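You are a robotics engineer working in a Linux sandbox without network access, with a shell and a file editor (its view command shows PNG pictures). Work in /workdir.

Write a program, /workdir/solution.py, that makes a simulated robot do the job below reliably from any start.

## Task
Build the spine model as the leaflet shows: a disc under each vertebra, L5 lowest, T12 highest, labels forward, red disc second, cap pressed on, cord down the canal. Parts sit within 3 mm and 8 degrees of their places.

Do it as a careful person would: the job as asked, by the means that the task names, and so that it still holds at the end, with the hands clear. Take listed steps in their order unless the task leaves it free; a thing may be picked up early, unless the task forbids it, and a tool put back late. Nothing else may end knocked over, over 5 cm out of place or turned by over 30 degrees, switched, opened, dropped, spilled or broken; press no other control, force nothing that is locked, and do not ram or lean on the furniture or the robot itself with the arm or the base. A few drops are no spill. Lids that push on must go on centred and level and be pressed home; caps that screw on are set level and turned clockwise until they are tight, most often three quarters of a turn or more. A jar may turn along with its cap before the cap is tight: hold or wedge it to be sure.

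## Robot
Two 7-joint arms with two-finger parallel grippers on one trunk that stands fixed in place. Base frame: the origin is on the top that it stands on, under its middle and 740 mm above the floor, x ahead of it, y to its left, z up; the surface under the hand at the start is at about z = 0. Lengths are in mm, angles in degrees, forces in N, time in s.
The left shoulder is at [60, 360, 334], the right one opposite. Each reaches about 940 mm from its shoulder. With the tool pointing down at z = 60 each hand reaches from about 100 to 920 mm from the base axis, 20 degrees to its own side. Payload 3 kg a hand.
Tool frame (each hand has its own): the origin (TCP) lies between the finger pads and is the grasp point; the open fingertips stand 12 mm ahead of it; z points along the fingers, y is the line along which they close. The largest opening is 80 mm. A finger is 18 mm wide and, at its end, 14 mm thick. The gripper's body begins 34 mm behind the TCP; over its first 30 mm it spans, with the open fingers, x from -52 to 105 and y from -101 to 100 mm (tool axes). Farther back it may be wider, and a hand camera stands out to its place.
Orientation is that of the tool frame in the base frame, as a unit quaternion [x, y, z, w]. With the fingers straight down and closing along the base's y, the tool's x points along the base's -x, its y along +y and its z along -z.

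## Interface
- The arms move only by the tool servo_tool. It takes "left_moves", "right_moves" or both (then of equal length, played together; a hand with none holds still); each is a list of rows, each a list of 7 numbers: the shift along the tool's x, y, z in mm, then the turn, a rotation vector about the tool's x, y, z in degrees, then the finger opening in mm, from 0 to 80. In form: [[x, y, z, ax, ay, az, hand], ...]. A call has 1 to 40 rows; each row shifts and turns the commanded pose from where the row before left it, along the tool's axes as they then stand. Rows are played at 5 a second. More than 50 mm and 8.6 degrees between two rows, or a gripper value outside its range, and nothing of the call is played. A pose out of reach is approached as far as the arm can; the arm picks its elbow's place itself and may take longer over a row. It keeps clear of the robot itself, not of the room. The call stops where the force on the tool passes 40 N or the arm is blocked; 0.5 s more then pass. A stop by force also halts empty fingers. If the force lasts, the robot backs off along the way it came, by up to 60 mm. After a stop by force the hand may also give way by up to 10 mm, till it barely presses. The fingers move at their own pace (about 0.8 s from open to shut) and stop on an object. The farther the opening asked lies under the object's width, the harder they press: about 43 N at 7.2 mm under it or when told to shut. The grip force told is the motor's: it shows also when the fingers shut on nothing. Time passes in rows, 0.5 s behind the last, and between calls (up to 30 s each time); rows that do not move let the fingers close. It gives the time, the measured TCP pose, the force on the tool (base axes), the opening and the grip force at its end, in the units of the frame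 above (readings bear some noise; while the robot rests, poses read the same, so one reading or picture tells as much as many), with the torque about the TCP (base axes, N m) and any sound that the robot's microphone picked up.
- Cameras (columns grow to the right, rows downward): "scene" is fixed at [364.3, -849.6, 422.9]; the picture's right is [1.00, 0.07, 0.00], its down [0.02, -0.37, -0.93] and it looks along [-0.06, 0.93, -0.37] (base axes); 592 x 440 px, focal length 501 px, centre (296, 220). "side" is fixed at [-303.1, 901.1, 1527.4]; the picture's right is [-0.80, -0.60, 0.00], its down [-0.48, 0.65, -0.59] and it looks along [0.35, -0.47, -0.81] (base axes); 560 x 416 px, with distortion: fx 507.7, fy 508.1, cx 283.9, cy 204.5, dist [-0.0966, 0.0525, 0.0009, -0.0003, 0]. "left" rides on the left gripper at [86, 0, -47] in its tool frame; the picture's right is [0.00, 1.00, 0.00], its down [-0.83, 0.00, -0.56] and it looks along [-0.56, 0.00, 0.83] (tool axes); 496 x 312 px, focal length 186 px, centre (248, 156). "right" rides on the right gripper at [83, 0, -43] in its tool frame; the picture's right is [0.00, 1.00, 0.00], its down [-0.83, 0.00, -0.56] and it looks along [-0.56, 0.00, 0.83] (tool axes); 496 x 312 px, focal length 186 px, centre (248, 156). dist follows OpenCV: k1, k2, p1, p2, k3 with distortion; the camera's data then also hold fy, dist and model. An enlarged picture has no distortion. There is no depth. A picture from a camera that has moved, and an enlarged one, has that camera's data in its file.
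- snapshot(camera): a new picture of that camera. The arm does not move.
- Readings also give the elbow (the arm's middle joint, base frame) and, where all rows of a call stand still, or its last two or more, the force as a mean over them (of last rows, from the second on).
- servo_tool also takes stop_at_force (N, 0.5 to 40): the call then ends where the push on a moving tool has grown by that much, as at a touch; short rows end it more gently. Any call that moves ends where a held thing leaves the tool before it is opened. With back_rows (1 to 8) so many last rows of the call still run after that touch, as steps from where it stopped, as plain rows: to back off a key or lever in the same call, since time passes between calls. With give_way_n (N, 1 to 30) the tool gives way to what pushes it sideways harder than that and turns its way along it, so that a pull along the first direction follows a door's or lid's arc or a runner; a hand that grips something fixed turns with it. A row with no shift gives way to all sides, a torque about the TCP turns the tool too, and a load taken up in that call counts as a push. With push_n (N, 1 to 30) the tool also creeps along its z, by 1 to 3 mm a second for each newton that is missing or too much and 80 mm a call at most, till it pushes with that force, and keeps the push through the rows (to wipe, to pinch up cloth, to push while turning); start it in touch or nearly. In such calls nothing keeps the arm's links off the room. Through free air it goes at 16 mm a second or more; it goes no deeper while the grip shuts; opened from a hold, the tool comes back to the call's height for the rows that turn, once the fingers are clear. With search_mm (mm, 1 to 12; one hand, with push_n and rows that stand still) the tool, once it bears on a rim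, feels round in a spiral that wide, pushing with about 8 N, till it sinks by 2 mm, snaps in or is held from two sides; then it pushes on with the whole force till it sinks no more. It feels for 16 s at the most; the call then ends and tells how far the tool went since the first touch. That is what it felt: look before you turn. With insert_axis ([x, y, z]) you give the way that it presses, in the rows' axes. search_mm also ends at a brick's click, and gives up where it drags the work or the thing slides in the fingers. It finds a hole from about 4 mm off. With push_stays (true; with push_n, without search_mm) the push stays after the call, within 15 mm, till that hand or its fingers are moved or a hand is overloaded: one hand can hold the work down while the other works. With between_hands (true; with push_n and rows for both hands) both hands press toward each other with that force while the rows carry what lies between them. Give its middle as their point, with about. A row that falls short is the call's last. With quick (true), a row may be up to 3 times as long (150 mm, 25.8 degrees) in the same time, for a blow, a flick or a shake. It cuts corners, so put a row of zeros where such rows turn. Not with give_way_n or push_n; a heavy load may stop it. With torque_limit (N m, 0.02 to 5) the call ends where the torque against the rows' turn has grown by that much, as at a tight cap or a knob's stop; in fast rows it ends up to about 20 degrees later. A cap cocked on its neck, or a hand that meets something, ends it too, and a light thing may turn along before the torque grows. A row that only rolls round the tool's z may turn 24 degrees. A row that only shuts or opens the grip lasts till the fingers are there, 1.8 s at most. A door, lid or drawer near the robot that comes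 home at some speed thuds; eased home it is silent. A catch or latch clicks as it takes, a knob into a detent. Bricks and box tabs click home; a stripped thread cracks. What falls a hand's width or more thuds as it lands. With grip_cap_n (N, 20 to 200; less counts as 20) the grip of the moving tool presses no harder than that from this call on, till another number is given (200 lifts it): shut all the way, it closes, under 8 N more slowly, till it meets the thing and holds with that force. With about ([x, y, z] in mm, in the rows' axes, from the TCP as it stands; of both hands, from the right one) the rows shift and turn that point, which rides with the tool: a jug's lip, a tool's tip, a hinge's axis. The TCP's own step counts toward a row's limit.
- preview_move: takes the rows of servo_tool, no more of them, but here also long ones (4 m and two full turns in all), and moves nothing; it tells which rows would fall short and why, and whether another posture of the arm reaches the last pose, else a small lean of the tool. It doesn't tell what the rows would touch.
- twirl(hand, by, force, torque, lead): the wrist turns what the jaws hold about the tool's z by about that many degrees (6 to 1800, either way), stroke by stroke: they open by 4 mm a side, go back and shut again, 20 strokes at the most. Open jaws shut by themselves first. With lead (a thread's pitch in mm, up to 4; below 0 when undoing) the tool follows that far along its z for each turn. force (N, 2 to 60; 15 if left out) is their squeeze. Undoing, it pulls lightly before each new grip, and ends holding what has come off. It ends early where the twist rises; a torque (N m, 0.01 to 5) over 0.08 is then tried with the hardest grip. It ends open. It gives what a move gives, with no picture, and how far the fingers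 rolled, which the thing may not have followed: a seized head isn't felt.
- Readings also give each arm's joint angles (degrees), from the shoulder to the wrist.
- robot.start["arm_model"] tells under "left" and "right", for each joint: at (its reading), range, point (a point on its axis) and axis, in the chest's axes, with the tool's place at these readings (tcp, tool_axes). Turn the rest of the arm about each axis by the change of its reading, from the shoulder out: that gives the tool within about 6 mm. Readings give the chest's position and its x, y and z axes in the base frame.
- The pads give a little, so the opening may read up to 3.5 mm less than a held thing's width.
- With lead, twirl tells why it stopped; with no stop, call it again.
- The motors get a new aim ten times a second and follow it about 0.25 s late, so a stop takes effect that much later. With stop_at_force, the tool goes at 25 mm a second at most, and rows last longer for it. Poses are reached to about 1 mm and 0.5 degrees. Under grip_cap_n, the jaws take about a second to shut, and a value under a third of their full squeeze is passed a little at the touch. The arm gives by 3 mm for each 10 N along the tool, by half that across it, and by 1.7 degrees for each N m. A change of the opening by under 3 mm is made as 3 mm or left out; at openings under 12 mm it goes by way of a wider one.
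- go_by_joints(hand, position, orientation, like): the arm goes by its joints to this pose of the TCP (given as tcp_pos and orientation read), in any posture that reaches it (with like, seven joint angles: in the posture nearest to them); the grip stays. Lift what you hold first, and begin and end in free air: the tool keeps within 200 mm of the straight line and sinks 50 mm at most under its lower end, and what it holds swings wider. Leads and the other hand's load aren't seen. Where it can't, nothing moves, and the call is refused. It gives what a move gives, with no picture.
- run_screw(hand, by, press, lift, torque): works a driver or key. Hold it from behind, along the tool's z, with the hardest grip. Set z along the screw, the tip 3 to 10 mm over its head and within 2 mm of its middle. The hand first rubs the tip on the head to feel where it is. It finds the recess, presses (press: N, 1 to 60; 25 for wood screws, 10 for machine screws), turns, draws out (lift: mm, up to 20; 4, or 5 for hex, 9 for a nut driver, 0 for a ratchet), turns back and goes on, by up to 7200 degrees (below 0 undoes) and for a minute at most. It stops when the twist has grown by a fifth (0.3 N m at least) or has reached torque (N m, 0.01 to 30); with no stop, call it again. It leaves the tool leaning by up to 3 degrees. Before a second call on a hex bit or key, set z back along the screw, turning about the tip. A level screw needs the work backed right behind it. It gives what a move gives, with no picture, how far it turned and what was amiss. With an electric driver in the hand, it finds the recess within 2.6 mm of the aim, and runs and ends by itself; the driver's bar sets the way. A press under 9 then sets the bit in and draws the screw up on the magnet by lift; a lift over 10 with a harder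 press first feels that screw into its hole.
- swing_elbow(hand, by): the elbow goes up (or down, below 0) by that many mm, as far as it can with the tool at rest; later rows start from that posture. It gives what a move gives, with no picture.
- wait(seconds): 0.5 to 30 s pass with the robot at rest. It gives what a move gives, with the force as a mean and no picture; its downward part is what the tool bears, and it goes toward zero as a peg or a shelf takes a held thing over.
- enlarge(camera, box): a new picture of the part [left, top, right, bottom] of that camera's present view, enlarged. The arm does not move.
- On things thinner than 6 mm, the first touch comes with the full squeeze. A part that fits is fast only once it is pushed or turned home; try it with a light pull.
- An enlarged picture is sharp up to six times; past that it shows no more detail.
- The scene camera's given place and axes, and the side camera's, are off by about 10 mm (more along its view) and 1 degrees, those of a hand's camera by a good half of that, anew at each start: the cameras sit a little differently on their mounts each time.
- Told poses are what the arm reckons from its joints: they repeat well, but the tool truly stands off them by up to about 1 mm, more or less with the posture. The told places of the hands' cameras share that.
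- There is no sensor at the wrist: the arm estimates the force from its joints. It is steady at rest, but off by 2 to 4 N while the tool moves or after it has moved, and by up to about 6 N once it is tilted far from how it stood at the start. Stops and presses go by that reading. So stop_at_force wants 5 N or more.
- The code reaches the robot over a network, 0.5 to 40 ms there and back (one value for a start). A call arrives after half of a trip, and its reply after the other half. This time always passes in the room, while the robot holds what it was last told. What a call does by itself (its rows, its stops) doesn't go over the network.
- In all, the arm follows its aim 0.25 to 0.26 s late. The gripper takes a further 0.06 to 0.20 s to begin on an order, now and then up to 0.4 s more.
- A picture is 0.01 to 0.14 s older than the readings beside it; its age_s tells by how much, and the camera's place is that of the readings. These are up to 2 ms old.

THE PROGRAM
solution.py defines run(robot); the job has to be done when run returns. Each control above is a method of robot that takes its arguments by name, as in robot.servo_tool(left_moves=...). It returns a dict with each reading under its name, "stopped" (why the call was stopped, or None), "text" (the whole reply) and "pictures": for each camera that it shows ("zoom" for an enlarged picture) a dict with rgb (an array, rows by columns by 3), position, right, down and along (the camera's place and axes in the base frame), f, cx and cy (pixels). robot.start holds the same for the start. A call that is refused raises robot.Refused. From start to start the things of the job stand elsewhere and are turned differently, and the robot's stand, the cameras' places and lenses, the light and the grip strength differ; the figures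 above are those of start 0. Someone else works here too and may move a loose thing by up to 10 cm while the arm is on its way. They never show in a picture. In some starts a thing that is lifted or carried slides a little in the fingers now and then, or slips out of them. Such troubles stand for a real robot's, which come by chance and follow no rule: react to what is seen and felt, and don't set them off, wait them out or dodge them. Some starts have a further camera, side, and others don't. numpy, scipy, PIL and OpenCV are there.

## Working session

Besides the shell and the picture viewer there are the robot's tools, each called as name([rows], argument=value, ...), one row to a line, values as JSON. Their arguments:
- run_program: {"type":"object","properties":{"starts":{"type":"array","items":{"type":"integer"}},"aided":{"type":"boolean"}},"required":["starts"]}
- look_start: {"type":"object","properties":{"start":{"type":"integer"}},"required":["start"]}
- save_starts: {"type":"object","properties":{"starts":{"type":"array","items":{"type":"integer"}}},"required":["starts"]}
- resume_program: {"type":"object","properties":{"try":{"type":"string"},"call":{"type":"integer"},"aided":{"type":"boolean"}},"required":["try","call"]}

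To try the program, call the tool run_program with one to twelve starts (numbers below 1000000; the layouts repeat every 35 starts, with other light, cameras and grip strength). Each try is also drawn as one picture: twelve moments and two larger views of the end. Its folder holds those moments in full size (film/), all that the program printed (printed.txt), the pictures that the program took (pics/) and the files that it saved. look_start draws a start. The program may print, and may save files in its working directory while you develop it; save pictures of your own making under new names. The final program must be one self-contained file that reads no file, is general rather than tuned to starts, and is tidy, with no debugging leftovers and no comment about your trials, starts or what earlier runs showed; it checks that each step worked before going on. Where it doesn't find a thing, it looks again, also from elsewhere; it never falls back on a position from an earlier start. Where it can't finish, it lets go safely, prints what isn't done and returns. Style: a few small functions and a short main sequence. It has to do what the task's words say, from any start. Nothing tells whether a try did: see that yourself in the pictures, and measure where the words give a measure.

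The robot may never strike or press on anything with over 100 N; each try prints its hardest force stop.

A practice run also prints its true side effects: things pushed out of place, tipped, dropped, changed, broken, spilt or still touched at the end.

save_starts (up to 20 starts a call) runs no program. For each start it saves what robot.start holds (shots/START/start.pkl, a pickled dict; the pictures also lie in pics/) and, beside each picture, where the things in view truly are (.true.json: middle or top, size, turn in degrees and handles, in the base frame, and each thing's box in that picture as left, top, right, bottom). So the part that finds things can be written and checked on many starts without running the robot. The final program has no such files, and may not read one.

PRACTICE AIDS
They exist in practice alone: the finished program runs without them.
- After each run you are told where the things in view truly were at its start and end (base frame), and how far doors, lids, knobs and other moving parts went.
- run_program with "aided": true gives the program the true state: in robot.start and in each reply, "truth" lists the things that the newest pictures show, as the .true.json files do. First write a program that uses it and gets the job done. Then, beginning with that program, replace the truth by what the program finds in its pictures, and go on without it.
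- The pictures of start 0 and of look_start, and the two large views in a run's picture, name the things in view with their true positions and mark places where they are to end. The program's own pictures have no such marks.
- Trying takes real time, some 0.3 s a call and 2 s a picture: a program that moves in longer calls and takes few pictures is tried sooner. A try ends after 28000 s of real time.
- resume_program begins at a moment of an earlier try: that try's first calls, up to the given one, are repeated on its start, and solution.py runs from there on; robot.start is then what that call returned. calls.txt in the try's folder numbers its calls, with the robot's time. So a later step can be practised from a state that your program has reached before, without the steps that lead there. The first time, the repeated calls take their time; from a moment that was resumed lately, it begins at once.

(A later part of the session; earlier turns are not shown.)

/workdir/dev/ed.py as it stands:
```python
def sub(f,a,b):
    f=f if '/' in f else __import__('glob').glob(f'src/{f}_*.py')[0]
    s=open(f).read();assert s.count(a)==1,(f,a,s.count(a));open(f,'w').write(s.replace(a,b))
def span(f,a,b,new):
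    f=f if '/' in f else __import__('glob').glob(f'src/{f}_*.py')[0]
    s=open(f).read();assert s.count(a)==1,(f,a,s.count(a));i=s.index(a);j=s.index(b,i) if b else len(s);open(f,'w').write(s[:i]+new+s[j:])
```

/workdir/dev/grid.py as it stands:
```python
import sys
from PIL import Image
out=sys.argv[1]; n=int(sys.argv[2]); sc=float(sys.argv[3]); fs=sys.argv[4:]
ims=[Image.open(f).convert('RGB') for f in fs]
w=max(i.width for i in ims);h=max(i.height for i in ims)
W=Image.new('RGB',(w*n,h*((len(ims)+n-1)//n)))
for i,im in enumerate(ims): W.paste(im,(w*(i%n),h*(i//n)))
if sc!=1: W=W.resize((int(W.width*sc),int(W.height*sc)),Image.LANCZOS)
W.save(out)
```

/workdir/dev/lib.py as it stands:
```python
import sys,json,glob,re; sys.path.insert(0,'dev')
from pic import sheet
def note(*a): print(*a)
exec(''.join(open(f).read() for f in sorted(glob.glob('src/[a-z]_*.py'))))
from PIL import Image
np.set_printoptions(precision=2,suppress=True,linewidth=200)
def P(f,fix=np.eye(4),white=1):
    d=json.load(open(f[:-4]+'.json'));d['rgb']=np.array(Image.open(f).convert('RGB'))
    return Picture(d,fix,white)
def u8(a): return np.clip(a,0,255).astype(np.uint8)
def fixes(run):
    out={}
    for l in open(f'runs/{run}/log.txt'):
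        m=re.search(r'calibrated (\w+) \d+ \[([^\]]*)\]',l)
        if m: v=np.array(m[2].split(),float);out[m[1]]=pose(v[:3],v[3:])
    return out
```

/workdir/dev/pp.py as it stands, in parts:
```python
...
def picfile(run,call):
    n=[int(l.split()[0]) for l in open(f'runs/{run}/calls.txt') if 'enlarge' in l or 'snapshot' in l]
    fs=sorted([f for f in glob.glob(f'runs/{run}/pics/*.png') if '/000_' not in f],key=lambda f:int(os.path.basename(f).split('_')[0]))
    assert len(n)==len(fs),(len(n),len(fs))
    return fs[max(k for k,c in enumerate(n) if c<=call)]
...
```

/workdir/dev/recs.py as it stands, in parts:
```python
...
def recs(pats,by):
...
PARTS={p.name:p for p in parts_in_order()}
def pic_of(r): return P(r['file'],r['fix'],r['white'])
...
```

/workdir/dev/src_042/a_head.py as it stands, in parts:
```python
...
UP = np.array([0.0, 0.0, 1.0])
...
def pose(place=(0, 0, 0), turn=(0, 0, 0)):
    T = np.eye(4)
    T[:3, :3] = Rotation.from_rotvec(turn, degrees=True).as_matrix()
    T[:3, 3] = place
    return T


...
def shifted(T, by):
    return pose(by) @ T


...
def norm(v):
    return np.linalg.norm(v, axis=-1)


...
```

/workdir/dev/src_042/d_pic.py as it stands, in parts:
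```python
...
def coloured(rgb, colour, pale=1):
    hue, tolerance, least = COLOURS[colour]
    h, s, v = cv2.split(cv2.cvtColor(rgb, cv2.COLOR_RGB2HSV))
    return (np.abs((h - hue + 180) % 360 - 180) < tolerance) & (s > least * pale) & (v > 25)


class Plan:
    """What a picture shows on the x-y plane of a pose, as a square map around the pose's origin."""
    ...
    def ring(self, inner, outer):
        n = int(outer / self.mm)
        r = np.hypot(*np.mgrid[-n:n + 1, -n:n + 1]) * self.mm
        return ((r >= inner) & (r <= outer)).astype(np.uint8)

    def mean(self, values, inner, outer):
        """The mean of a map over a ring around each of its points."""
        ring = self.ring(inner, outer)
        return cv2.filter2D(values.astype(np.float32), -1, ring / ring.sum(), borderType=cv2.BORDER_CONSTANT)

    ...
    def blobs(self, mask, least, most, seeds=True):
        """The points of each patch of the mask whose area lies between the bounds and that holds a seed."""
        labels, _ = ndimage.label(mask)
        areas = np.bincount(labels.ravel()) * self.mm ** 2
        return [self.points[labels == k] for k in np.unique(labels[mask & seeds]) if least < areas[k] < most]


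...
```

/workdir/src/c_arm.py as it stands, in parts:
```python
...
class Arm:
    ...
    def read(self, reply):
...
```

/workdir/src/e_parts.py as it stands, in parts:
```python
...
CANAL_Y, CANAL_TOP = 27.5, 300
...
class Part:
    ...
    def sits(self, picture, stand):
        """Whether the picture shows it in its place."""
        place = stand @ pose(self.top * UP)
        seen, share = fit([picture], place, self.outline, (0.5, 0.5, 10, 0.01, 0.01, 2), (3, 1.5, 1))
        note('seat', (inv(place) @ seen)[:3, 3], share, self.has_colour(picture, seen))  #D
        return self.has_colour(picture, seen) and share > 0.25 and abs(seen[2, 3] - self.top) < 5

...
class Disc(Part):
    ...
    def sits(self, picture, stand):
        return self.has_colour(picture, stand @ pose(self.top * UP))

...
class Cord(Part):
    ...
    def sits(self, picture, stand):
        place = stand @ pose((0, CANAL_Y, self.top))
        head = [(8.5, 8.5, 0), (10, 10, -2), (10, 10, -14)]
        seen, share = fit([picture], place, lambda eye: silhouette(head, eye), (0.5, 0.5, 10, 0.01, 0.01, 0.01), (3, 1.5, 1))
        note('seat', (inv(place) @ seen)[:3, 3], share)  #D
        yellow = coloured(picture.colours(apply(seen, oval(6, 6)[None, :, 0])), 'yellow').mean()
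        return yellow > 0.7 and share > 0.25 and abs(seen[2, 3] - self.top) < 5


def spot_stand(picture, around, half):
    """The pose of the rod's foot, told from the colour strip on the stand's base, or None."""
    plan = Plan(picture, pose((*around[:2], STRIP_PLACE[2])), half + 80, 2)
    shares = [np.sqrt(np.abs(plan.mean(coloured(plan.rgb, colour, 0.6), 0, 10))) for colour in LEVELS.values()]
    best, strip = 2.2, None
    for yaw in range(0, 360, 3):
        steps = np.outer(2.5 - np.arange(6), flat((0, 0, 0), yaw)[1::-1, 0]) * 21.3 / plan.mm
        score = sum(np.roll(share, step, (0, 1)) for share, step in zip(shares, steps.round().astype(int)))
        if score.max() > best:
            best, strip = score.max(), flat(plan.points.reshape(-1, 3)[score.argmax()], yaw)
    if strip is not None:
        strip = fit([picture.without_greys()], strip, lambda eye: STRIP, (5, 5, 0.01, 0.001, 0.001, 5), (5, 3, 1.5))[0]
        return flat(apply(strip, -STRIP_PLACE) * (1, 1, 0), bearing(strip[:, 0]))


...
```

run_program(starts=[86,87,88,89,90,91,92,93,94,95])

```text
start 86: the program ran to its end; ended at 808 s after 716 calls; force stops 0; side effects: none; picture: runs/043_start86/film.png
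truly, at the start (base frame, mm): sacrum stand middle [179.0, 27.0, 161.0], turned -157.0 degrees; spinal disc middle [233.0, -272.0, 9.0], turned -81.0 degrees; purple-tipped vertebra middle [354.0, 364.0, 20.0], turned -87.0 degrees; bulging disc middle [301.0, -206.0, 9.0], turned -96.0 degrees; blue-tipped vertebra middle [251.0, 464.0, 20.0], turned -96.0 degrees; spinal disc middle [233.0, -140.0, 9.0], turned -86.0 degrees; green-tipped vertebra middle [363.0, 232.0, 20.0], turned 93.0 degrees; spinal disc middle [301.0, -272.0, 9.0], turned -81.0 degrees; yellow-tipped vertebra middle [247.0, 368.0, 20.0], turned -87.0 degrees; spinal disc middle [233.0, -206.0, 9.0], turned -96.0 degrees; orange-tipped vertebra middle [359.0, 459.0, 20.0], turned -96.0 degrees; spinal disc middle [301.0, -140.0, 9.0], turned -86.0 degrees; red-tipped vertebra middle [244.0, 266.0, 20.0], turned -92.0 degrees; spinal cord rod middle [381.0, -228.0, 18.0], turned 180.0 degrees; end cap middle [230.0, -388.0, 12.0], turned 139.0 degrees; health booklet middle [684.0, -76.0, 388.0], turned -90.0 degrees
truly, at the end (base frame, mm): sacrum stand middle [179.0, 27.0, 161.0], turned -157.0 degrees; spinal disc middle [175.0, 36.0, 173.0], turned -154.0 degrees; purple-tipped vertebra middle [185.0, 13.0, 125.0], turned -155.0 degrees; bulging disc middle [175.0, 37.0, 139.0], turned -158.0 degrees; blue-tipped vertebra middle [185.0, 12.0, 159.0], turned -157.0 degrees; spinal disc middle [174.0, 37.0, 240.0], turned -157.0 degrees; green-tipped vertebra middle [185.0, 13.0, 193.0], turned -156.0 degrees; spinal disc middle [174.0, 37.0, 105.0], turned -157.0 degrees; yellow-tipped vertebra middle [185.0, 12.0, 227.0], turned -156.0 degrees; spinal disc middle [175.0, 37.0,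 207.0], turned -158.0 degrees; orange-tipped vertebra middle [185.0, 12.0, 261.0], turned -157.0 degrees; spinal disc middle [175.0, 37.0, 274.0], turned -157.0 degrees; red-tipped vertebra middle [186.0, 12.0, 294.0], turned -157.0 degrees; spinal cord rod middle [187.0, 12.0, 224.0], turned -73.0 degrees; end cap middle [175.0, 37.0, 317.0], turned 114.0 degrees; health booklet middle [684.0, 274.0, 388.0], turned -90.0 degrees
The spine model is built.

start 87: the program ran to its end; ended at 843 s after 746 calls; force stops 0; side effects: none; picture: runs/043_start87/film.png
truly, at the start (base frame, mm): sacrum stand middle [255.0, 67.0, 161.0], turned 166.0 degrees; spinal disc middle [232.0, -265.0, 9.0], turned -82.0 degrees; purple-tipped vertebra middle [352.0, 363.0, 20.0], turned -87.0 degrees; bulging disc middle [301.0, -200.0, 9.0], turned -97.0 degrees; blue-tipped vertebra middle [247.0, 462.0, 20.0], turned -96.0 degrees; spinal disc middle [234.0, -133.0, 9.0], turned -87.0 degrees; green-tipped vertebra middle [349.0, 261.0, 20.0], turned -92.0 degrees; spinal disc middle [300.0, -266.0, 9.0], turned -82.0 degrees; yellow-tipped vertebra middle [244.0, 366.0, 20.0], turned -87.0 degrees; spinal disc middle [233.0, -199.0, 9.0], turned -97.0 degrees; orange-tipped vertebra middle [356.0, 459.0, 20.0], turned -96.0 degrees; spinal disc middle [302.0, -134.0, 9.0], turned -87.0 degrees; red-tipped vertebra middle [242.0, 264.0, 20.0], turned -92.0 degrees; spinal cord rod middle [380.0, -223.0, 18.0], turned 179.0 degrees; end cap middle [215.0, -345.0, 16.0], turned 160.0 degrees; health booklet middle [684.0, -76.0, 388.0], turned -90.0 degrees
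truly, at the end (base frame, mm): sacrum stand middle [256.0, 68.0, 161.0], turned 167.0 degrees; spinal disc middle [259.0, 78.0, 207.0], turned -10.0 degrees; purple-tipped vertebra middle [253.0, 53.0, 125.0], turned 167.0 degrees; bulging disc middle [259.0, 78.0, 139.0], turned -12.0 degrees; blue-tipped vertebra middle [252.0, 53.0, 159.0], turned 165.0 degrees; spinal disc middle [258.0, 78.0, 274.0], turned -14.0 degrees; green-tipped vertebra middle [251.0, 52.0, 193.0], turned 164.0 degrees; spinal disc middle [259.0, 78.0, 105.0], turned -14.0 degrees; yellow-tipped vertebra middle [253.0, 52.0, 227.0], turned 169.0 degrees; spinal disc middle [259.0, 78.0, 173.0], turned 168.0 degrees; orange-tipped vertebra middle [253.0, 52.0, 261.0], turned 168.0 degrees; spinal disc middle [258.0, 78.0, 240.0], turned -15.0 degrees; red-tipped vertebra middle [252.0, 51.0, 294.0], turned 167.0 degrees; spinal cord rod middle [251.0, 51.0, 224.0], turned -108.0 degrees; end cap middle [258.0, 78.0, 317.0], turned 146.0 degrees; health booklet middle [684.0, 274.0, 388.0], turned -90.0 degrees
The spine model is built.

start 88: the program ran to its end; ended at 793 s after 701 calls; force stops 0; side effects: none; picture: runs/043_start88/film.png
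truly, at the start (base frame, mm): sacrum stand middle [176.0, 25.0, 161.0], turned 141.0 degrees; spinal disc middle [242.0, -280.0, 9.0], turned -86.0 degrees; purple-tipped vertebra middle [363.0, 352.0, 20.0], turned -85.0 degrees; bulging disc middle [316.0, -221.0, 9.0], turned -101.0 degrees; blue-tipped vertebra middle [255.0, 448.0, 20.0], turned -94.0 degrees; spinal disc middle [254.0, -148.0, 9.0], turned -91.0 degrees; green-tipped vertebra middle [367.0, 242.0, 20.0], turned 2.0 degrees; spinal disc middle [309.0, -286.0, 9.0], turned -86.0 degrees; yellow-tipped vertebra middle [255.0, 352.0, 20.0], turned -85.0 degrees; spinal disc middle [248.0, -214.0, 9.0], turned -101.0 degrees; orange-tipped vertebra middle [364.0, 448.0, 20.0], turned -94.0 degrees; spinal disc middle [322.0, -155.0, 9.0], turned -91.0 degrees; red-tipped vertebra middle [256.0, 250.0, 20.0], turned -90.0 degrees; spinal cord rod middle [393.0, -250.0, 18.0], turned 175.0 degrees; end cap middle [268.0, -341.0, 16.0], turned -95.0 degrees; health booklet middle [684.0, 274.0, 388.0], turned -90.0 degrees
truly, at the end (base frame, mm): sacrum stand middle [177.0, 25.0, 161.0], turned 141.0 degrees; spinal disc middle [183.0, 33.0, 173.0], turned -38.0 degrees; purple-tipped vertebra middle [167.0, 13.0, 125.0], turned 141.0 degrees; bulging disc middle [183.0, 33.0, 139.0], turned -39.0 degrees; blue-tipped vertebra middle [167.0, 13.0, 159.0], turned 141.0 degrees; spinal disc middle [183.0, 33.0, 274.0], turned -39.0 degrees; green-tipped vertebra middle [167.0, 12.0, 193.0], turned 142.0 degrees; spinal disc middle [183.0, 33.0, 105.0], turned -40.0 degrees; yellow-tipped vertebra middle [165.0, 13.0, 227.0], turned 138.0 degrees; spinal disc middle [183.0, 32.0, 207.0], turned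 -39.0 degrees; orange-tipped vertebra middle [166.0, 13.0, 261.0], turned 141.0 degrees; spinal disc middle [183.0, 33.0, 240.0], turned -40.0 degrees; red-tipped vertebra middle [167.0, 12.0, 294.0], turned 142.0 degrees; spinal cord rod middle [166.0, 12.0, 224.0], turned -79.0 degrees; end cap middle [183.0, 33.0, 317.0], turned -90.0 degrees; health booklet middle [684.0, 274.0, 388.0], turned -90.0 degrees
The spine model is built.

start 89: the program ran to its end; ended at 836 s after 725 calls; force stops 0; side effects: none; picture: runs/043_start89/film.png
truly, at the start (base frame, mm): sacrum stand middle [314.0, 43.0, 161.0], turned 1.0 degrees; spinal disc middle [285.0, -331.0, 9.0], turned -6.0 degrees; purple-tipped vertebra middle [362.0, 330.0, 20.0], turned -88.0 degrees; bulging disc middle [301.0, -206.0, 9.0], turned -96.0 degrees; blue-tipped vertebra middle [261.0, 443.0, 20.0], turned -12.0 degrees; spinal disc middle [233.0, -140.0, 9.0], turned -86.0 degrees; green-tipped vertebra middle [358.0, 228.0, 20.0], turned -93.0 degrees; spinal disc middle [301.0, -272.0, 9.0], turned -81.0 degrees; yellow-tipped vertebra middle [255.0, 335.0, 20.0], turned -88.0 degrees; spinal disc middle [233.0, -206.0, 9.0], turned -96.0 degrees; orange-tipped vertebra middle [368.0, 426.0, 20.0], turned -97.0 degrees; spinal disc middle [301.0, -140.0, 9.0], turned -86.0 degrees; red-tipped vertebra middle [251.0, 233.0, 20.0], turned -93.0 degrees; spinal cord rod middle [381.0, -228.0, 18.0], turned 180.0 degrees; end cap middle [239.0, -393.0, 12.0], turned 177.0 degrees; health booklet middle [684.0, -76.0, 388.0], turned -90.0 degrees
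truly, at the end (base frame, mm): sacrum stand middle [313.0, 42.0, 161.0], turned 1.0 degrees; spinal disc middle [313.0, 32.0, 173.0], turned 3.0 degrees; purple-tipped vertebra middle [312.0, 58.0, 125.0], turned 3.0 degrees; bulging disc middle [313.0, 33.0, 139.0], turned -179.0 degrees; blue-tipped vertebra middle [313.0, 58.0, 159.0], turned 2.0 degrees; spinal disc middle [313.0, 32.0, 240.0], turned 3.0 degrees; green-tipped vertebra middle [312.0, 58.0, 193.0], turned 4.0 degrees; spinal disc middle [313.0, 32.0, 105.0], turned -1.0 degrees; yellow-tipped vertebra middle [313.0, 59.0, 227.0], turned 1.0 degrees; spinal disc middle [314.0, 32.0, 207.0], turned -180.0 degrees; orange-tipped vertebra middle [314.0, 59.0, 261.0], turned -1.0 degrees; spinal disc middle [313.0, 32.0, 274.0], turned 2.0 degrees; red-tipped vertebra middle [314.0, 59.0, 294.0], turned 0.0 degrees; spinal cord rod middle [314.0, 60.0, 224.0], turned -157.0 degrees; end cap middle [314.0, 32.0, 317.0], turned 179.0 degrees; health booklet middle [684.0, 274.0, 388.0], turned -90.0 degrees
Trying again: a blue disc is no longer where it was.
The spine model is built.

start 90: the program ran to its end; ended at 798 s after 783 calls; force stops 0; side effects: none; picture: runs/043_start90/film.png
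truly, at the start (base frame, mm): sacrum stand middle [282.0, 58.0, 161.0], turned -20.0 degrees; spinal disc middle [234.0, -274.0, 9.0], turned -82.0 degrees; purple-tipped vertebra middle [358.0, 336.0, 20.0], turned -82.0 degrees; bulging disc middle [303.0, -209.0, 9.0], turned -97.0 degrees; blue-tipped vertebra middle [246.0, 427.0, 20.0], turned -91.0 degrees; spinal disc middle [236.0, -142.0, 9.0], turned -87.0 degrees; green-tipped vertebra middle [363.0, 234.0, 20.0], turned -87.0 degrees; spinal disc middle [302.0, -275.0, 9.0], turned -82.0 degrees; yellow-tipped vertebra middle [251.0, 331.0, 20.0], turned -82.0 degrees; spinal disc middle [235.0, -208.0, 9.0], turned -97.0 degrees; orange-tipped vertebra middle [354.0, 432.0, 20.0], turned -91.0 degrees; spinal disc middle [304.0, -143.0, 9.0], turned -87.0 degrees; red-tipped vertebra middle [256.0, 229.0, 20.0], turned -87.0 degrees; spinal cord rod middle [383.0, -232.0, 18.0], turned 179.0 degrees; end cap middle [266.0, -333.0, 16.0], turned -91.0 degrees; health booklet middle [684.0, -76.0, 388.0], turned -90.0 degrees
truly, at the end (base frame, mm): sacrum stand middle [282.0, 58.0, 161.0], turned -19.0 degrees; spinal disc middle [278.0, 48.0, 173.0], turned -19.0 degrees; purple-tipped vertebra middle [288.0, 72.0, 125.0], turned -23.0 degrees; bulging disc middle [279.0, 48.0, 139.0], turned -19.0 degrees; blue-tipped vertebra middle [287.0, 73.0, 159.0], turned -20.0 degrees; spinal disc middle [278.0, 48.0, 274.0], turned -20.0 degrees; green-tipped vertebra middle [289.0, 72.0, 193.0], turned -23.0 degrees; spinal disc middle [278.0, 48.0, 105.0], turned -20.0 degrees; yellow-tipped vertebra middle [287.0, 73.0, 227.0], turned -19.0 degrees; spinal disc middle [278.0, 49.0, 207.0], turned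 -21.0 degrees; orange-tipped vertebra middle [287.0, 73.0, 261.0], turned -19.0 degrees; spinal disc middle [278.0, 48.0, 240.0], turned -18.0 degrees; red-tipped vertebra middle [289.0, 73.0, 294.0], turned -23.0 degrees; spinal cord rod middle [289.0, 72.0, 224.0], turned 160.0 degrees; end cap middle [278.0, 48.0, 317.0], turned -110.0 degrees; health booklet middle [684.0, 274.0, 388.0], turned -90.0 degrees
Trying again: the right camera does not see the cord.
The spine model is built.

start 91: the program ran to its end; ended at 740 s after 703 calls; force stops 0; side effects: none; picture: runs/043_start91/film.png
truly, at the start (base frame, mm): sacrum stand middle [262.0, 57.0, 161.0], turned -36.0 degrees; spinal disc middle [241.0, -271.0, 9.0], turned -77.0 degrees; purple-tipped vertebra middle [350.0, 345.0, 20.0], turned -85.0 degrees; bulging disc middle [304.0, -200.0, 9.0], turned -92.0 degrees; blue-tipped vertebra middle [237.0, 467.0, 20.0], turned 89.0 degrees; spinal disc middle [232.0, -139.0, 9.0], turned -82.0 degrees; green-tipped vertebra middle [350.0, 243.0, 20.0], turned -90.0 degrees; spinal disc middle [309.0, -266.0, 9.0], turned -77.0 degrees; yellow-tipped vertebra middle [243.0, 345.0, 20.0], turned -85.0 degrees; spinal disc middle [237.0, -205.0, 9.0], turned -92.0 degrees; orange-tipped vertebra middle [351.0, 441.0, 20.0], turned -94.0 degrees; spinal disc middle [300.0, -135.0, 9.0], turned -82.0 degrees; red-tipped vertebra middle [243.0, 243.0, 20.0], turned -90.0 degrees; spinal cord rod middle [386.0, -217.0, 18.0], turned -176.0 degrees; end cap middle [215.0, -342.0, 16.0], turned -35.0 degrees; health booklet middle [684.0, 274.0, 388.0], turned -90.0 degrees
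truly, at the end (base frame, mm): sacrum stand middle [261.0, 57.0, 161.0], turned -36.0 degrees; spinal disc middle [255.0, 49.0, 173.0], turned -36.0 degrees; purple-tipped vertebra middle [269.0, 71.0, 125.0], turned -32.0 degrees; bulging disc middle [255.0, 49.0, 139.0], turned -36.0 degrees; blue-tipped vertebra middle [271.0, 69.0, 159.0], turned -37.0 degrees; spinal disc middle [256.0, 49.0, 274.0], turned -37.0 degrees; green-tipped vertebra middle [272.0, 69.0, 193.0], turned -40.0 degrees; spinal disc middle [255.0, 49.0, 105.0], turned -36.0 degrees; yellow-tipped vertebra middle [271.0, 70.0, 227.0], turned -35.0 degrees; spinal disc middle [255.0, 49.0, 207.0], turned -36.0 degrees; orange-tipped vertebra middle [271.0, 71.0, 261.0], turned -37.0 degrees; spinal disc middle [255.0, 49.0, 240.0], turned -37.0 degrees; red-tipped vertebra middle [272.0, 70.0, 294.0], turned -36.0 degrees; spinal cord rod middle [272.0, 71.0, 224.0], turned -95.0 degrees; end cap middle [256.0, 49.0, 317.0], turned -26.0 degrees; spine leaflet middle [572.0, 399.0, 133.0], turned -88.0 degrees
The spine model is built.

start 92: the program ran to its end; ended at 807 s after 721 calls; force stops 0; side effects: none; picture: runs/043_start92/film.png
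truly, at the start (base frame, mm): sacrum stand middle [299.0, 74.0, 161.0], turned 90.0 degrees; spinal disc middle [226.0, -256.0, 9.0], turned -93.0 degrees; purple-tipped vertebra middle [355.0, 362.0, 20.0], turned -81.0 degrees; bulging disc middle [306.0, -205.0, 9.0], turned -108.0 degrees; blue-tipped vertebra middle [242.0, 451.0, 20.0], turned -90.0 degrees; spinal disc middle [253.0, -127.0, 9.0], turned -98.0 degrees; green-tipped vertebra middle [362.0, 260.0, 20.0], turned -86.0 degrees; spinal disc middle [292.0, -270.0, 9.0], turned -93.0 degrees; yellow-tipped vertebra middle [248.0, 355.0, 20.0], turned -81.0 degrees; spinal disc middle [240.0, -191.0, 9.0], turned -108.0 degrees; orange-tipped vertebra middle [350.0, 458.0, 20.0], turned -90.0 degrees; spinal disc middle [320.0, -141.0, 9.0], turned -98.0 degrees; red-tipped vertebra middle [255.0, 253.0, 20.0], turned -86.0 degrees; spinal cord rod middle [380.0, -244.0, 18.0], turned 168.0 degrees; end cap middle [231.0, -381.0, 12.0], turned 150.0 degrees; health booklet middle [684.0, 274.0, 388.0], turned -90.0 degrees
truly, at the end (base frame, mm): sacrum stand middle [299.0, 74.0, 161.0], turned 90.0 degrees; spinal disc middle [309.0, 73.0, 173.0], turned -89.0 degrees; purple-tipped vertebra middle [284.0, 74.0, 125.0], turned 90.0 degrees; bulging disc middle [309.0, 74.0, 139.0], turned -89.0 degrees; blue-tipped vertebra middle [284.0, 74.0, 159.0], turned 88.0 degrees; spinal disc middle [310.0, 74.0, 240.0], turned -90.0 degrees; green-tipped vertebra middle [284.0, 74.0, 193.0], turned 90.0 degrees; spinal disc middle [309.0, 74.0, 105.0], turned -89.0 degrees; yellow-tipped vertebra middle [283.0, 73.0, 227.0], turned 91.0 degrees; spinal disc middle [309.0, 74.0, 207.0], turned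 -87.0 degrees; orange-tipped vertebra middle [283.0, 73.0, 261.0], turned 91.0 degrees; spinal disc middle [309.0, 74.0, 274.0], turned -85.0 degrees; red-tipped vertebra middle [282.0, 74.0, 294.0], turned 89.0 degrees; spinal cord rod middle [282.0, 75.0, 224.0], turned -73.0 degrees; end cap middle [309.0, 74.0, 317.0], turned 150.0 degrees; health booklet middle [684.0, 274.0, 388.0], turned -90.0 degrees
The spine model is built.

start 93: the program ran to its end; ended at 827 s after 716 calls; force stops 0; side effects: none; picture: runs/043_start93/film.png
truly, at the start (base frame, mm): sacrum stand middle [316.0, 41.0, 161.0], turned 12.0 degrees; spinal disc middle [213.0, -298.0, 9.0], turned -111.0 degrees; purple-tipped vertebra middle [363.0, 352.0, 20.0], turned -85.0 degrees; bulging disc middle [301.0, -206.0, 9.0], turned -96.0 degrees; blue-tipped vertebra middle [255.0, 448.0, 20.0], turned -94.0 degrees; spinal disc middle [233.0, -140.0, 9.0], turned -86.0 degrees; green-tipped vertebra middle [363.0, 250.0, 20.0], turned -90.0 degrees; spinal disc middle [301.0, -272.0, 9.0], turned -81.0 degrees; yellow-tipped vertebra middle [255.0, 352.0, 20.0], turned -85.0 degrees; spinal disc middle [233.0, -206.0, 9.0], turned -96.0 degrees; orange-tipped vertebra middle [364.0, 448.0, 20.0], turned -94.0 degrees; spinal disc middle [301.0, -140.0, 9.0], turned -86.0 degrees; red-tipped vertebra middle [256.0, 250.0, 20.0], turned -90.0 degrees; spinal cord rod middle [381.0, -228.0, 18.0], turned 180.0 degrees; end cap middle [274.0, -349.0, 16.0], turned -170.0 degrees; health booklet middle [684.0, -76.0, 388.0], turned -90.0 degrees
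truly, at the end (base frame, mm): sacrum stand middle [317.0, 40.0, 161.0], turned 12.0 degrees; spinal disc middle [319.0, 30.0, 207.0], turned -168.0 degrees; purple-tipped vertebra middle [315.0, 55.0, 125.0], turned 10.0 degrees; bulging disc middle [319.0, 30.0, 139.0], turned -167.0 degrees; blue-tipped vertebra middle [313.0, 55.0, 159.0], turned 13.0 degrees; spinal disc middle [319.0, 30.0, 274.0], turned -168.0 degrees; green-tipped vertebra middle [312.0, 55.0, 193.0], turned 16.0 degrees; spinal disc middle [319.0, 30.0, 105.0], turned -165.0 degrees; yellow-tipped vertebra middle [315.0, 56.0, 227.0], turned 9.0 degrees; spinal disc middle [319.0, 30.0, 173.0], turned -164.0 degrees; orange-tipped vertebra middle [314.0, 56.0, 261.0], turned 10.0 degrees; spinal disc middle [319.0, 30.0, 240.0], turned -168.0 degrees; red-tipped vertebra middle [314.0, 57.0, 294.0], turned 12.0 degrees; spinal cord rod middle [314.0, 58.0, 224.0], turned -51.0 degrees; end cap middle [319.0, 30.0, 317.0], turned -156.0 degrees; health booklet middle [684.0, 274.0, 388.0], turned -90.0 degrees
Trying again: T12 is no longer where it was.
The spine model is built.

start 94: the program ran to its end; ended at 853 s after 777 calls; force stops 0; side effects: none; picture: runs/043_start94/film.png
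truly, at the start (base frame, mm): sacrum stand middle [299.0, 44.0, 161.0], turned 62.0 degrees; spinal disc middle [232.0, -255.0, 9.0], turned -84.0 degrees; purple-tipped vertebra middle [352.0, 352.0, 20.0], turned -85.0 degrees; bulging disc middle [304.0, -193.0, 9.0], turned -99.0 degrees; blue-tipped vertebra middle [245.0, 448.0, 20.0], turned -94.0 degrees; spinal disc middle [240.0, -123.0, 9.0], turned -89.0 degrees; green-tipped vertebra middle [352.0, 249.0, 20.0], turned -90.0 degrees; spinal disc middle [300.0, -259.0, 9.0], turned -84.0 degrees; yellow-tipped vertebra middle [245.0, 353.0, 20.0], turned -85.0 degrees; spinal disc middle [236.0, -189.0, 9.0], turned -99.0 degrees; orange-tipped vertebra middle [354.0, 448.0, 20.0], turned -94.0 degrees; spinal disc middle [307.0, -127.0, 9.0], turned -89.0 degrees; red-tipped vertebra middle [245.0, 250.0, 20.0], turned -90.0 degrees; spinal cord rod middle [382.0, -219.0, 18.0], turned 177.0 degrees; end cap middle [274.0, -388.0, 12.0], turned -13.0 degrees; health booklet middle [684.0, 274.0, 388.0], turned -90.0 degrees
truly, at the end (base frame, mm): sacrum stand middle [299.0, 44.0, 161.0], turned 61.0 degrees; spinal disc middle [307.0, 39.0, 173.0], turned -119.0 degrees; purple-tipped vertebra middle [285.0, 52.0, 125.0], turned 59.0 degrees; bulging disc middle [308.0, 39.0, 139.0], turned -118.0 degrees; blue-tipped vertebra middle [285.0, 51.0, 159.0], turned 62.0 degrees; spinal disc middle [307.0, 39.0, 274.0], turned -118.0 degrees; green-tipped vertebra middle [284.0, 51.0, 193.0], turned 61.0 degrees; spinal disc middle [307.0, 39.0, 105.0], turned -119.0 degrees; yellow-tipped vertebra middle [284.0, 51.0, 227.0], turned 62.0 degrees; spinal disc middle [307.0, 39.0, 207.0], turned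 -117.0 degrees; orange-tipped vertebra middle [284.0, 52.0, 261.0], turned 62.0 degrees; spinal disc middle [308.0, 39.0, 240.0], turned 61.0 degrees; red-tipped vertebra middle [284.0, 52.0, 294.0], turned 61.0 degrees; spinal cord rod middle [283.0, 53.0, 224.0], turned -88.0 degrees; end cap middle [307.0, 39.0, 317.0], turned 4.0 degrees; health booklet middle [684.0, 274.0, 388.0], turned -90.0 degrees
The spine model is built.

start 95: the program ran to its end; ended at 925 s after 788 calls; force stops 0; side effects: none; picture: runs/043_start95/film.png
truly, at the start (base frame, mm): sacrum stand middle [255.0, 37.0, 161.0], turned 175.0 degrees; spinal disc middle [227.0, -345.0, 9.0], turned 60.0 degrees; purple-tipped vertebra middle [352.0, 366.0, 20.0], turned -84.0 degrees; bulging disc middle [301.0, -206.0, 9.0], turned -96.0 degrees; blue-tipped vertebra middle [243.0, 460.0, 20.0], turned -93.0 degrees; spinal disc middle [233.0, -140.0, 9.0], turned -86.0 degrees; green-tipped vertebra middle [355.0, 264.0, 20.0], turned -89.0 degrees; spinal disc middle [301.0, -272.0, 9.0], turned -81.0 degrees; yellow-tipped vertebra middle [245.0, 364.0, 20.0], turned -84.0 degrees; spinal disc middle [233.0, -206.0, 9.0], turned -96.0 degrees; orange-tipped vertebra middle [351.0, 462.0, 20.0], turned -93.0 degrees; spinal disc middle [301.0, -140.0, 9.0], turned -86.0 degrees; red-tipped vertebra middle [248.0, 262.0, 20.0], turned -89.0 degrees; spinal cord rod middle [381.0, -228.0, 18.0], turned 180.0 degrees; end cap middle [287.0, -390.0, 12.0], turned -29.0 degrees; health booklet middle [684.0, -76.0, 388.0], turned -90.0 degrees
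truly, at the end (base frame, mm): sacrum stand middle [255.0, 37.0, 161.0], turned 174.0 degrees; spinal disc middle [256.0, 47.0, 207.0], turned -6.0 degrees; purple-tipped vertebra middle [254.0, 22.0, 125.0], turned 175.0 degrees; bulging disc middle [256.0, 47.0, 139.0], turned 174.0 degrees; blue-tipped vertebra middle [255.0, 21.0, 159.0], turned 177.0 degrees; spinal disc middle [256.0, 47.0, 274.0], turned -3.0 degrees; green-tipped vertebra middle [252.0, 21.0, 193.0], turned 170.0 degrees; spinal disc middle [256.0, 47.0, 105.0], turned -5.0 degrees; yellow-tipped vertebra middle [253.0, 21.0, 227.0], turned 174.0 degrees; spinal disc middle [256.0, 47.0, 173.0], turned 173.0 degrees; orange-tipped vertebra middle [254.0, 21.0, 261.0], turned 174.0 degrees; spinal disc middle [256.0, 47.0, 240.0], turned -5.0 degrees; red-tipped vertebra middle [253.0, 20.0, 294.0], turned 174.0 degrees; spinal cord rod middle [254.0, 19.0, 224.0], turned -111.0 degrees; end cap middle [256.0, 47.0, 317.0], turned -35.0 degrees; health booklet middle [684.0, 274.0, 388.0], turned -90.0 degrees
Trying again: the grip on a blue disc is wrong.
Trying again: a blue disc slipped out of the fingers.
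The spine model is built.
```

```bash
cd /workdir && cp -r src dev/src_043 && cp solution.py dev/solution_043.py && python3 - <<'E'
L=[l.split() for l in open('runs/043_start90/calls.txt')]
run=0
for l in L:
    if l[-1]=='enlarge': run+=1
    else:
        if run>8: print(int(l[0])-run,run)
        run=0
import glob,os
n=[int(l[0]) for l in L if l[-1] in('enlarge','snapshot')]
fs=sorted([f for f in glob.glob('runs/043_start90/pics/*.png') if '/000_' not in f],key=lambda f:int(os.path.basename(f).split('_')[0]))
print(len(n),len(fs))
E
cat dev/pp.py
```

```text
696 26
724 26
752 26
257 257
"""pp.py cols scale run:call ... : the last picture up to that call"""
import sys,glob,os
sys.path.insert(0,'dev')
def picfile(run,call):
    n=[int(l.split()[0]) for l in open(f'runs/{run}/calls.txt') if 'enlarge' in l or 'snapshot' in l]
    fs=sorted([f for f in glob.glob(f'runs/{run}/pics/*.png') if '/000_' not in f],key=lambda f:int(os.path.basename(f).split('_')[0]))
    assert len(n)==len(fs),(len(n),len(fs))
    return fs[max(k for k,c in enumerate(n) if c<=call)]
if __name__=='__main__':
    fs=[]
    for a in sys.argv[3:]:
        r,cs=a.split(':');r=r.replace('_','_start');fs+=[picfile(r,int(c)) for c in cs.split(',')]
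    os.system('rm -f pics/a.png; python3 dev/grid.py pics/a.png '+' '.join(sys.argv[1:3]+fs))
```

```bash
cd /workdir && python3 dev/pp.py 2 1 043_90:696,724,752,783
```

```text
(no output)
```

View /workdir/pics/a.png

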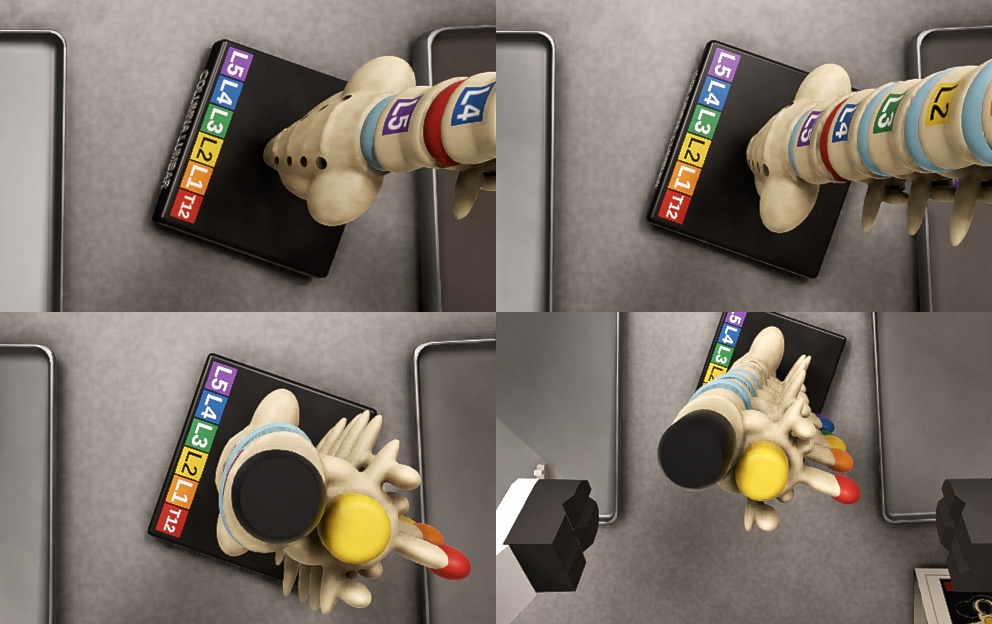

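```bash
cd /workdir && sed -n 674,696p runs/043_start90/calls.txt | awk '{printf "%s:%s ",$1,substr($4,1,5)}'; cat > dev/t_seat.py <<'E'
exec(open('dev/lib.py').read())
from pp import picfile
n=[int(l.split()[0]) for l in open('runs/043_start90/calls.txt') if 'enlarge' in l and 676<int(l.split()[0])<692]
print(n)
for c in n+[783]:
    p=P(picfile('043_start90',c));print(c,p.pose[:3,3],p.f)
import os;os.system('python3 dev/pp.py 2 1 043_90:'+','.join(map(str,n[:4])))
E
python3 dev/t_seat.py; for d in runs/042_* runs/033_*; do grep seat $d/log.txt | grep -v -e True -e False | cut -d']' -f2- | tr '\n' ' '; done
```

```text
674:go_by 675:servo 676:enlar 677:servo 678:servo 679:enlar 680:servo 681:servo 682:enlar 683:servo 684:servo 685:enlar 686:servo 687:servo 688:servo 689:enlar 690:servo 691:enlar 692:servo 693:servo 694:servo 695:servo 696:enlar [679, 682, 685, 689, 691]
679 [335.9  44.  487.2] 473.6
682 [265.8 111.4 486.4] 473.2
685 [330.2  87.8 487.2] 473.3
689 [261.4  50.7 505.6] 399.9
691 [280.1  49.3 506. ] 727.3
783 [233.8  79.1 487.6] 476.3
 seat [0.11 0.25 3.57] 0.31  seat [-0.8   0.93  1.31] 0.81  seat [ 0.04  0.69 -2.77] 0.38  seat [-0.22  0.47  1.56] 0.82  seat [0.19 0.24 2.27] 0.28  seat [-0.85  0.72  1.37] 0.94  seat [-0.6   1.38 -1.29] 0.71  seat [-0.05  0.78 -1.74] 0.49  seat [0.19 0.03 3.6 ] 0.78  seat [ 0.1  -0.   -3.14] 0.4  seat [-0.13  0.14  4.24] 0.86  seat [-0.06  0.74  2.86] 0.35  seat [-0.03  0.17  3.71] 0.25  seat [-0.09  0.65  0.87] 0.33  seat [0.15 0.15 3.07] 0.35  seat [-0.48  0.42 -1.77] 0.54  seat [-0.1   0.78 -9.44] 0.28  seat [-0.04  0.95  5.55] 0.9  seat [ 0.1  -0.06 -8.21] 0.36  seat [-0.36  0.14  2.26] 0.39  seat [0.05 0.17 5.04] 0.29  seat [0.06 0.04 5.  ] 0.32  seat [0.64 0.84 1.71] 0.49  seat [-0.3   0.01 -3.22] 0.38 
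```

View /workdir/pics/a.png

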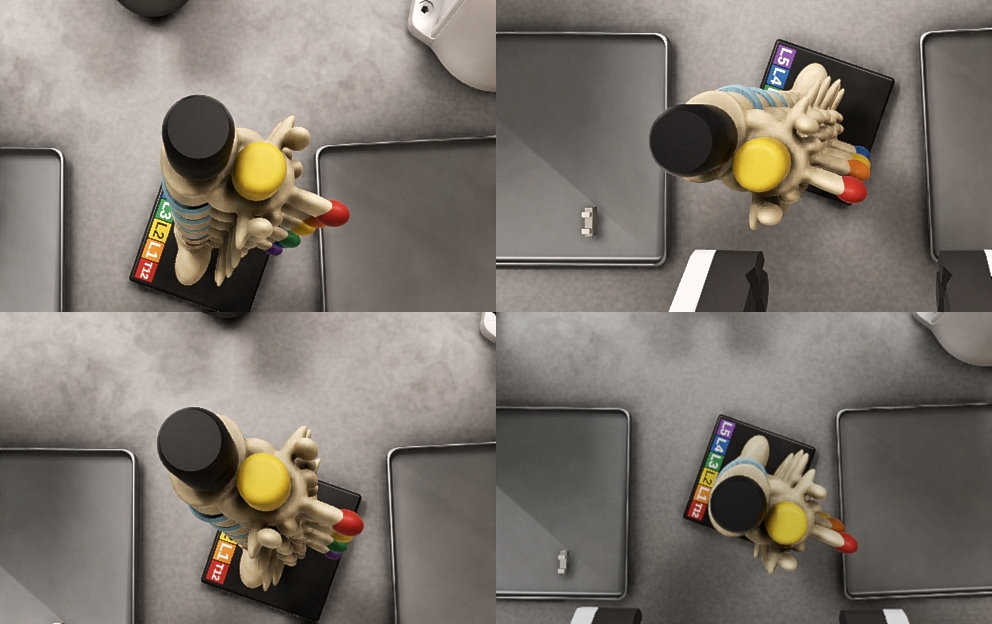

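```bash
cd /workdir && cat > dev/t_seat.py <<'E'
exec(open('dev/recs.py').read())
R=[]
for r in recs(['042*','033*','026*','025*'],('in_place',)):
    if r['part']!='the cord': continue
    pic=pic_of(r);place=r['room']['stand']@pose((0,CANAL_Y,310))
    plan=Plan(pic,place,25,0.5)
    m=ndimage.binary_opening(ndimage.binary_fill_holes(coloured(plan.rgb,'yellow')),plan.ring(0,7))
    H=plan.blobs(m,10,4800)
    R.append([(len(h)*.25,norm(h.mean(0)-place[:3,3])) for h in H][0] if H else (0,99))
    if not 300<R[-1][0]<460 or R[-1][1]>3: print(r['id'],R[-1])
R=np.array(R);print(len(R),np.quantile(R,[0,.1,.5,.9,1],axis=0).T)
E
OMP_NUM_THREADS=1 python3 dev/t_seat.py
```

```text
042_77:680 (413.5, np.float64(3.4614869951528493))
042_79:667 (394.0, np.float64(3.4890451459481127))
042_81:748 (391.25, np.float64(3.106718284052205))
042_84:762 (403.75, np.float64(3.845395978277725))
033_72:669 (406.75, np.float64(3.005557184190728))
033_76:717 (382.25, np.float64(3.2298460234010213))
033_76:723 (357.5, np.float64(3.743067548495536))
033_76:726 (381.0, np.float64(3.320346132300809))
026_18:723 (386.0, np.float64(3.256320189298441))
025_25:810 (399.5, np.float64(3.3118472205590113))
025_26:744 (404.5, np.float64(3.315287432270388))
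025_26:747 (408.0, np.float64(3.481194080925469))
025_67:779 (393.75, np.float64(3.1308713892999736))
41 [[357.5  382.25 399.   413.75 429.  ]
 [  0.43   1.     2.67   3.46   3.85]]
```

```bash
cd /workdir && python3 - <<'E'
exec(open('dev/ed.py').read())
span('e',"        place = stand @ pose((0, CANAL_Y, self.top))","def spot_stand",'''        """Whether its head shows over the canal, in the size that it has when it is all the way down."""
        place = stand @ pose((0, CANAL_Y, self.top - 4))
        plan = Plan(picture, place, 25, 0.5)
        yellow = ndimage.binary_opening(ndimage.binary_fill_holes(coloured(plan.rgb, 'yellow')), plan.ring(0, 7))
        return any(norm(head.mean(0) - place[:3, 3]) < 5 for head in plan.blobs(yellow, 300, 460))


''')
E
cat > dev/t_seat.py <<'E'
exec(open('dev/recs.py').read())
R=[]
for r in recs(['042*','033*','026*','025*'],('in_place',)):
    if r['part']!='the cord': continue
    c=PARTS['the cord'];p=pic_of(r)
    R.append([c.sits(p,shifted(r['room']['stand'],dz*UP)) for dz in (0,-10,-15,-20,-30)])
print(np.mean(R,0))
E
OMP_NUM_THREADS=1 python3 dev/t_seat.py; python3 dev/final.py; for d in runs/042_* runs/033_*; do grep seat $d/log.txt | grep -e True -e False | cut -d']' -f2- | tr -d '[]'; done | awk '{n++; if($6=="False"||$5<=0.25||$4>5||$4<-5){b++; print}} END{print n,b}'
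```

```text
[1.   0.95 0.37 0.05 0.  ]
unused ['_', '__init__', 'run']
long calibrate 26
1440 lines; widest 130
119 
```

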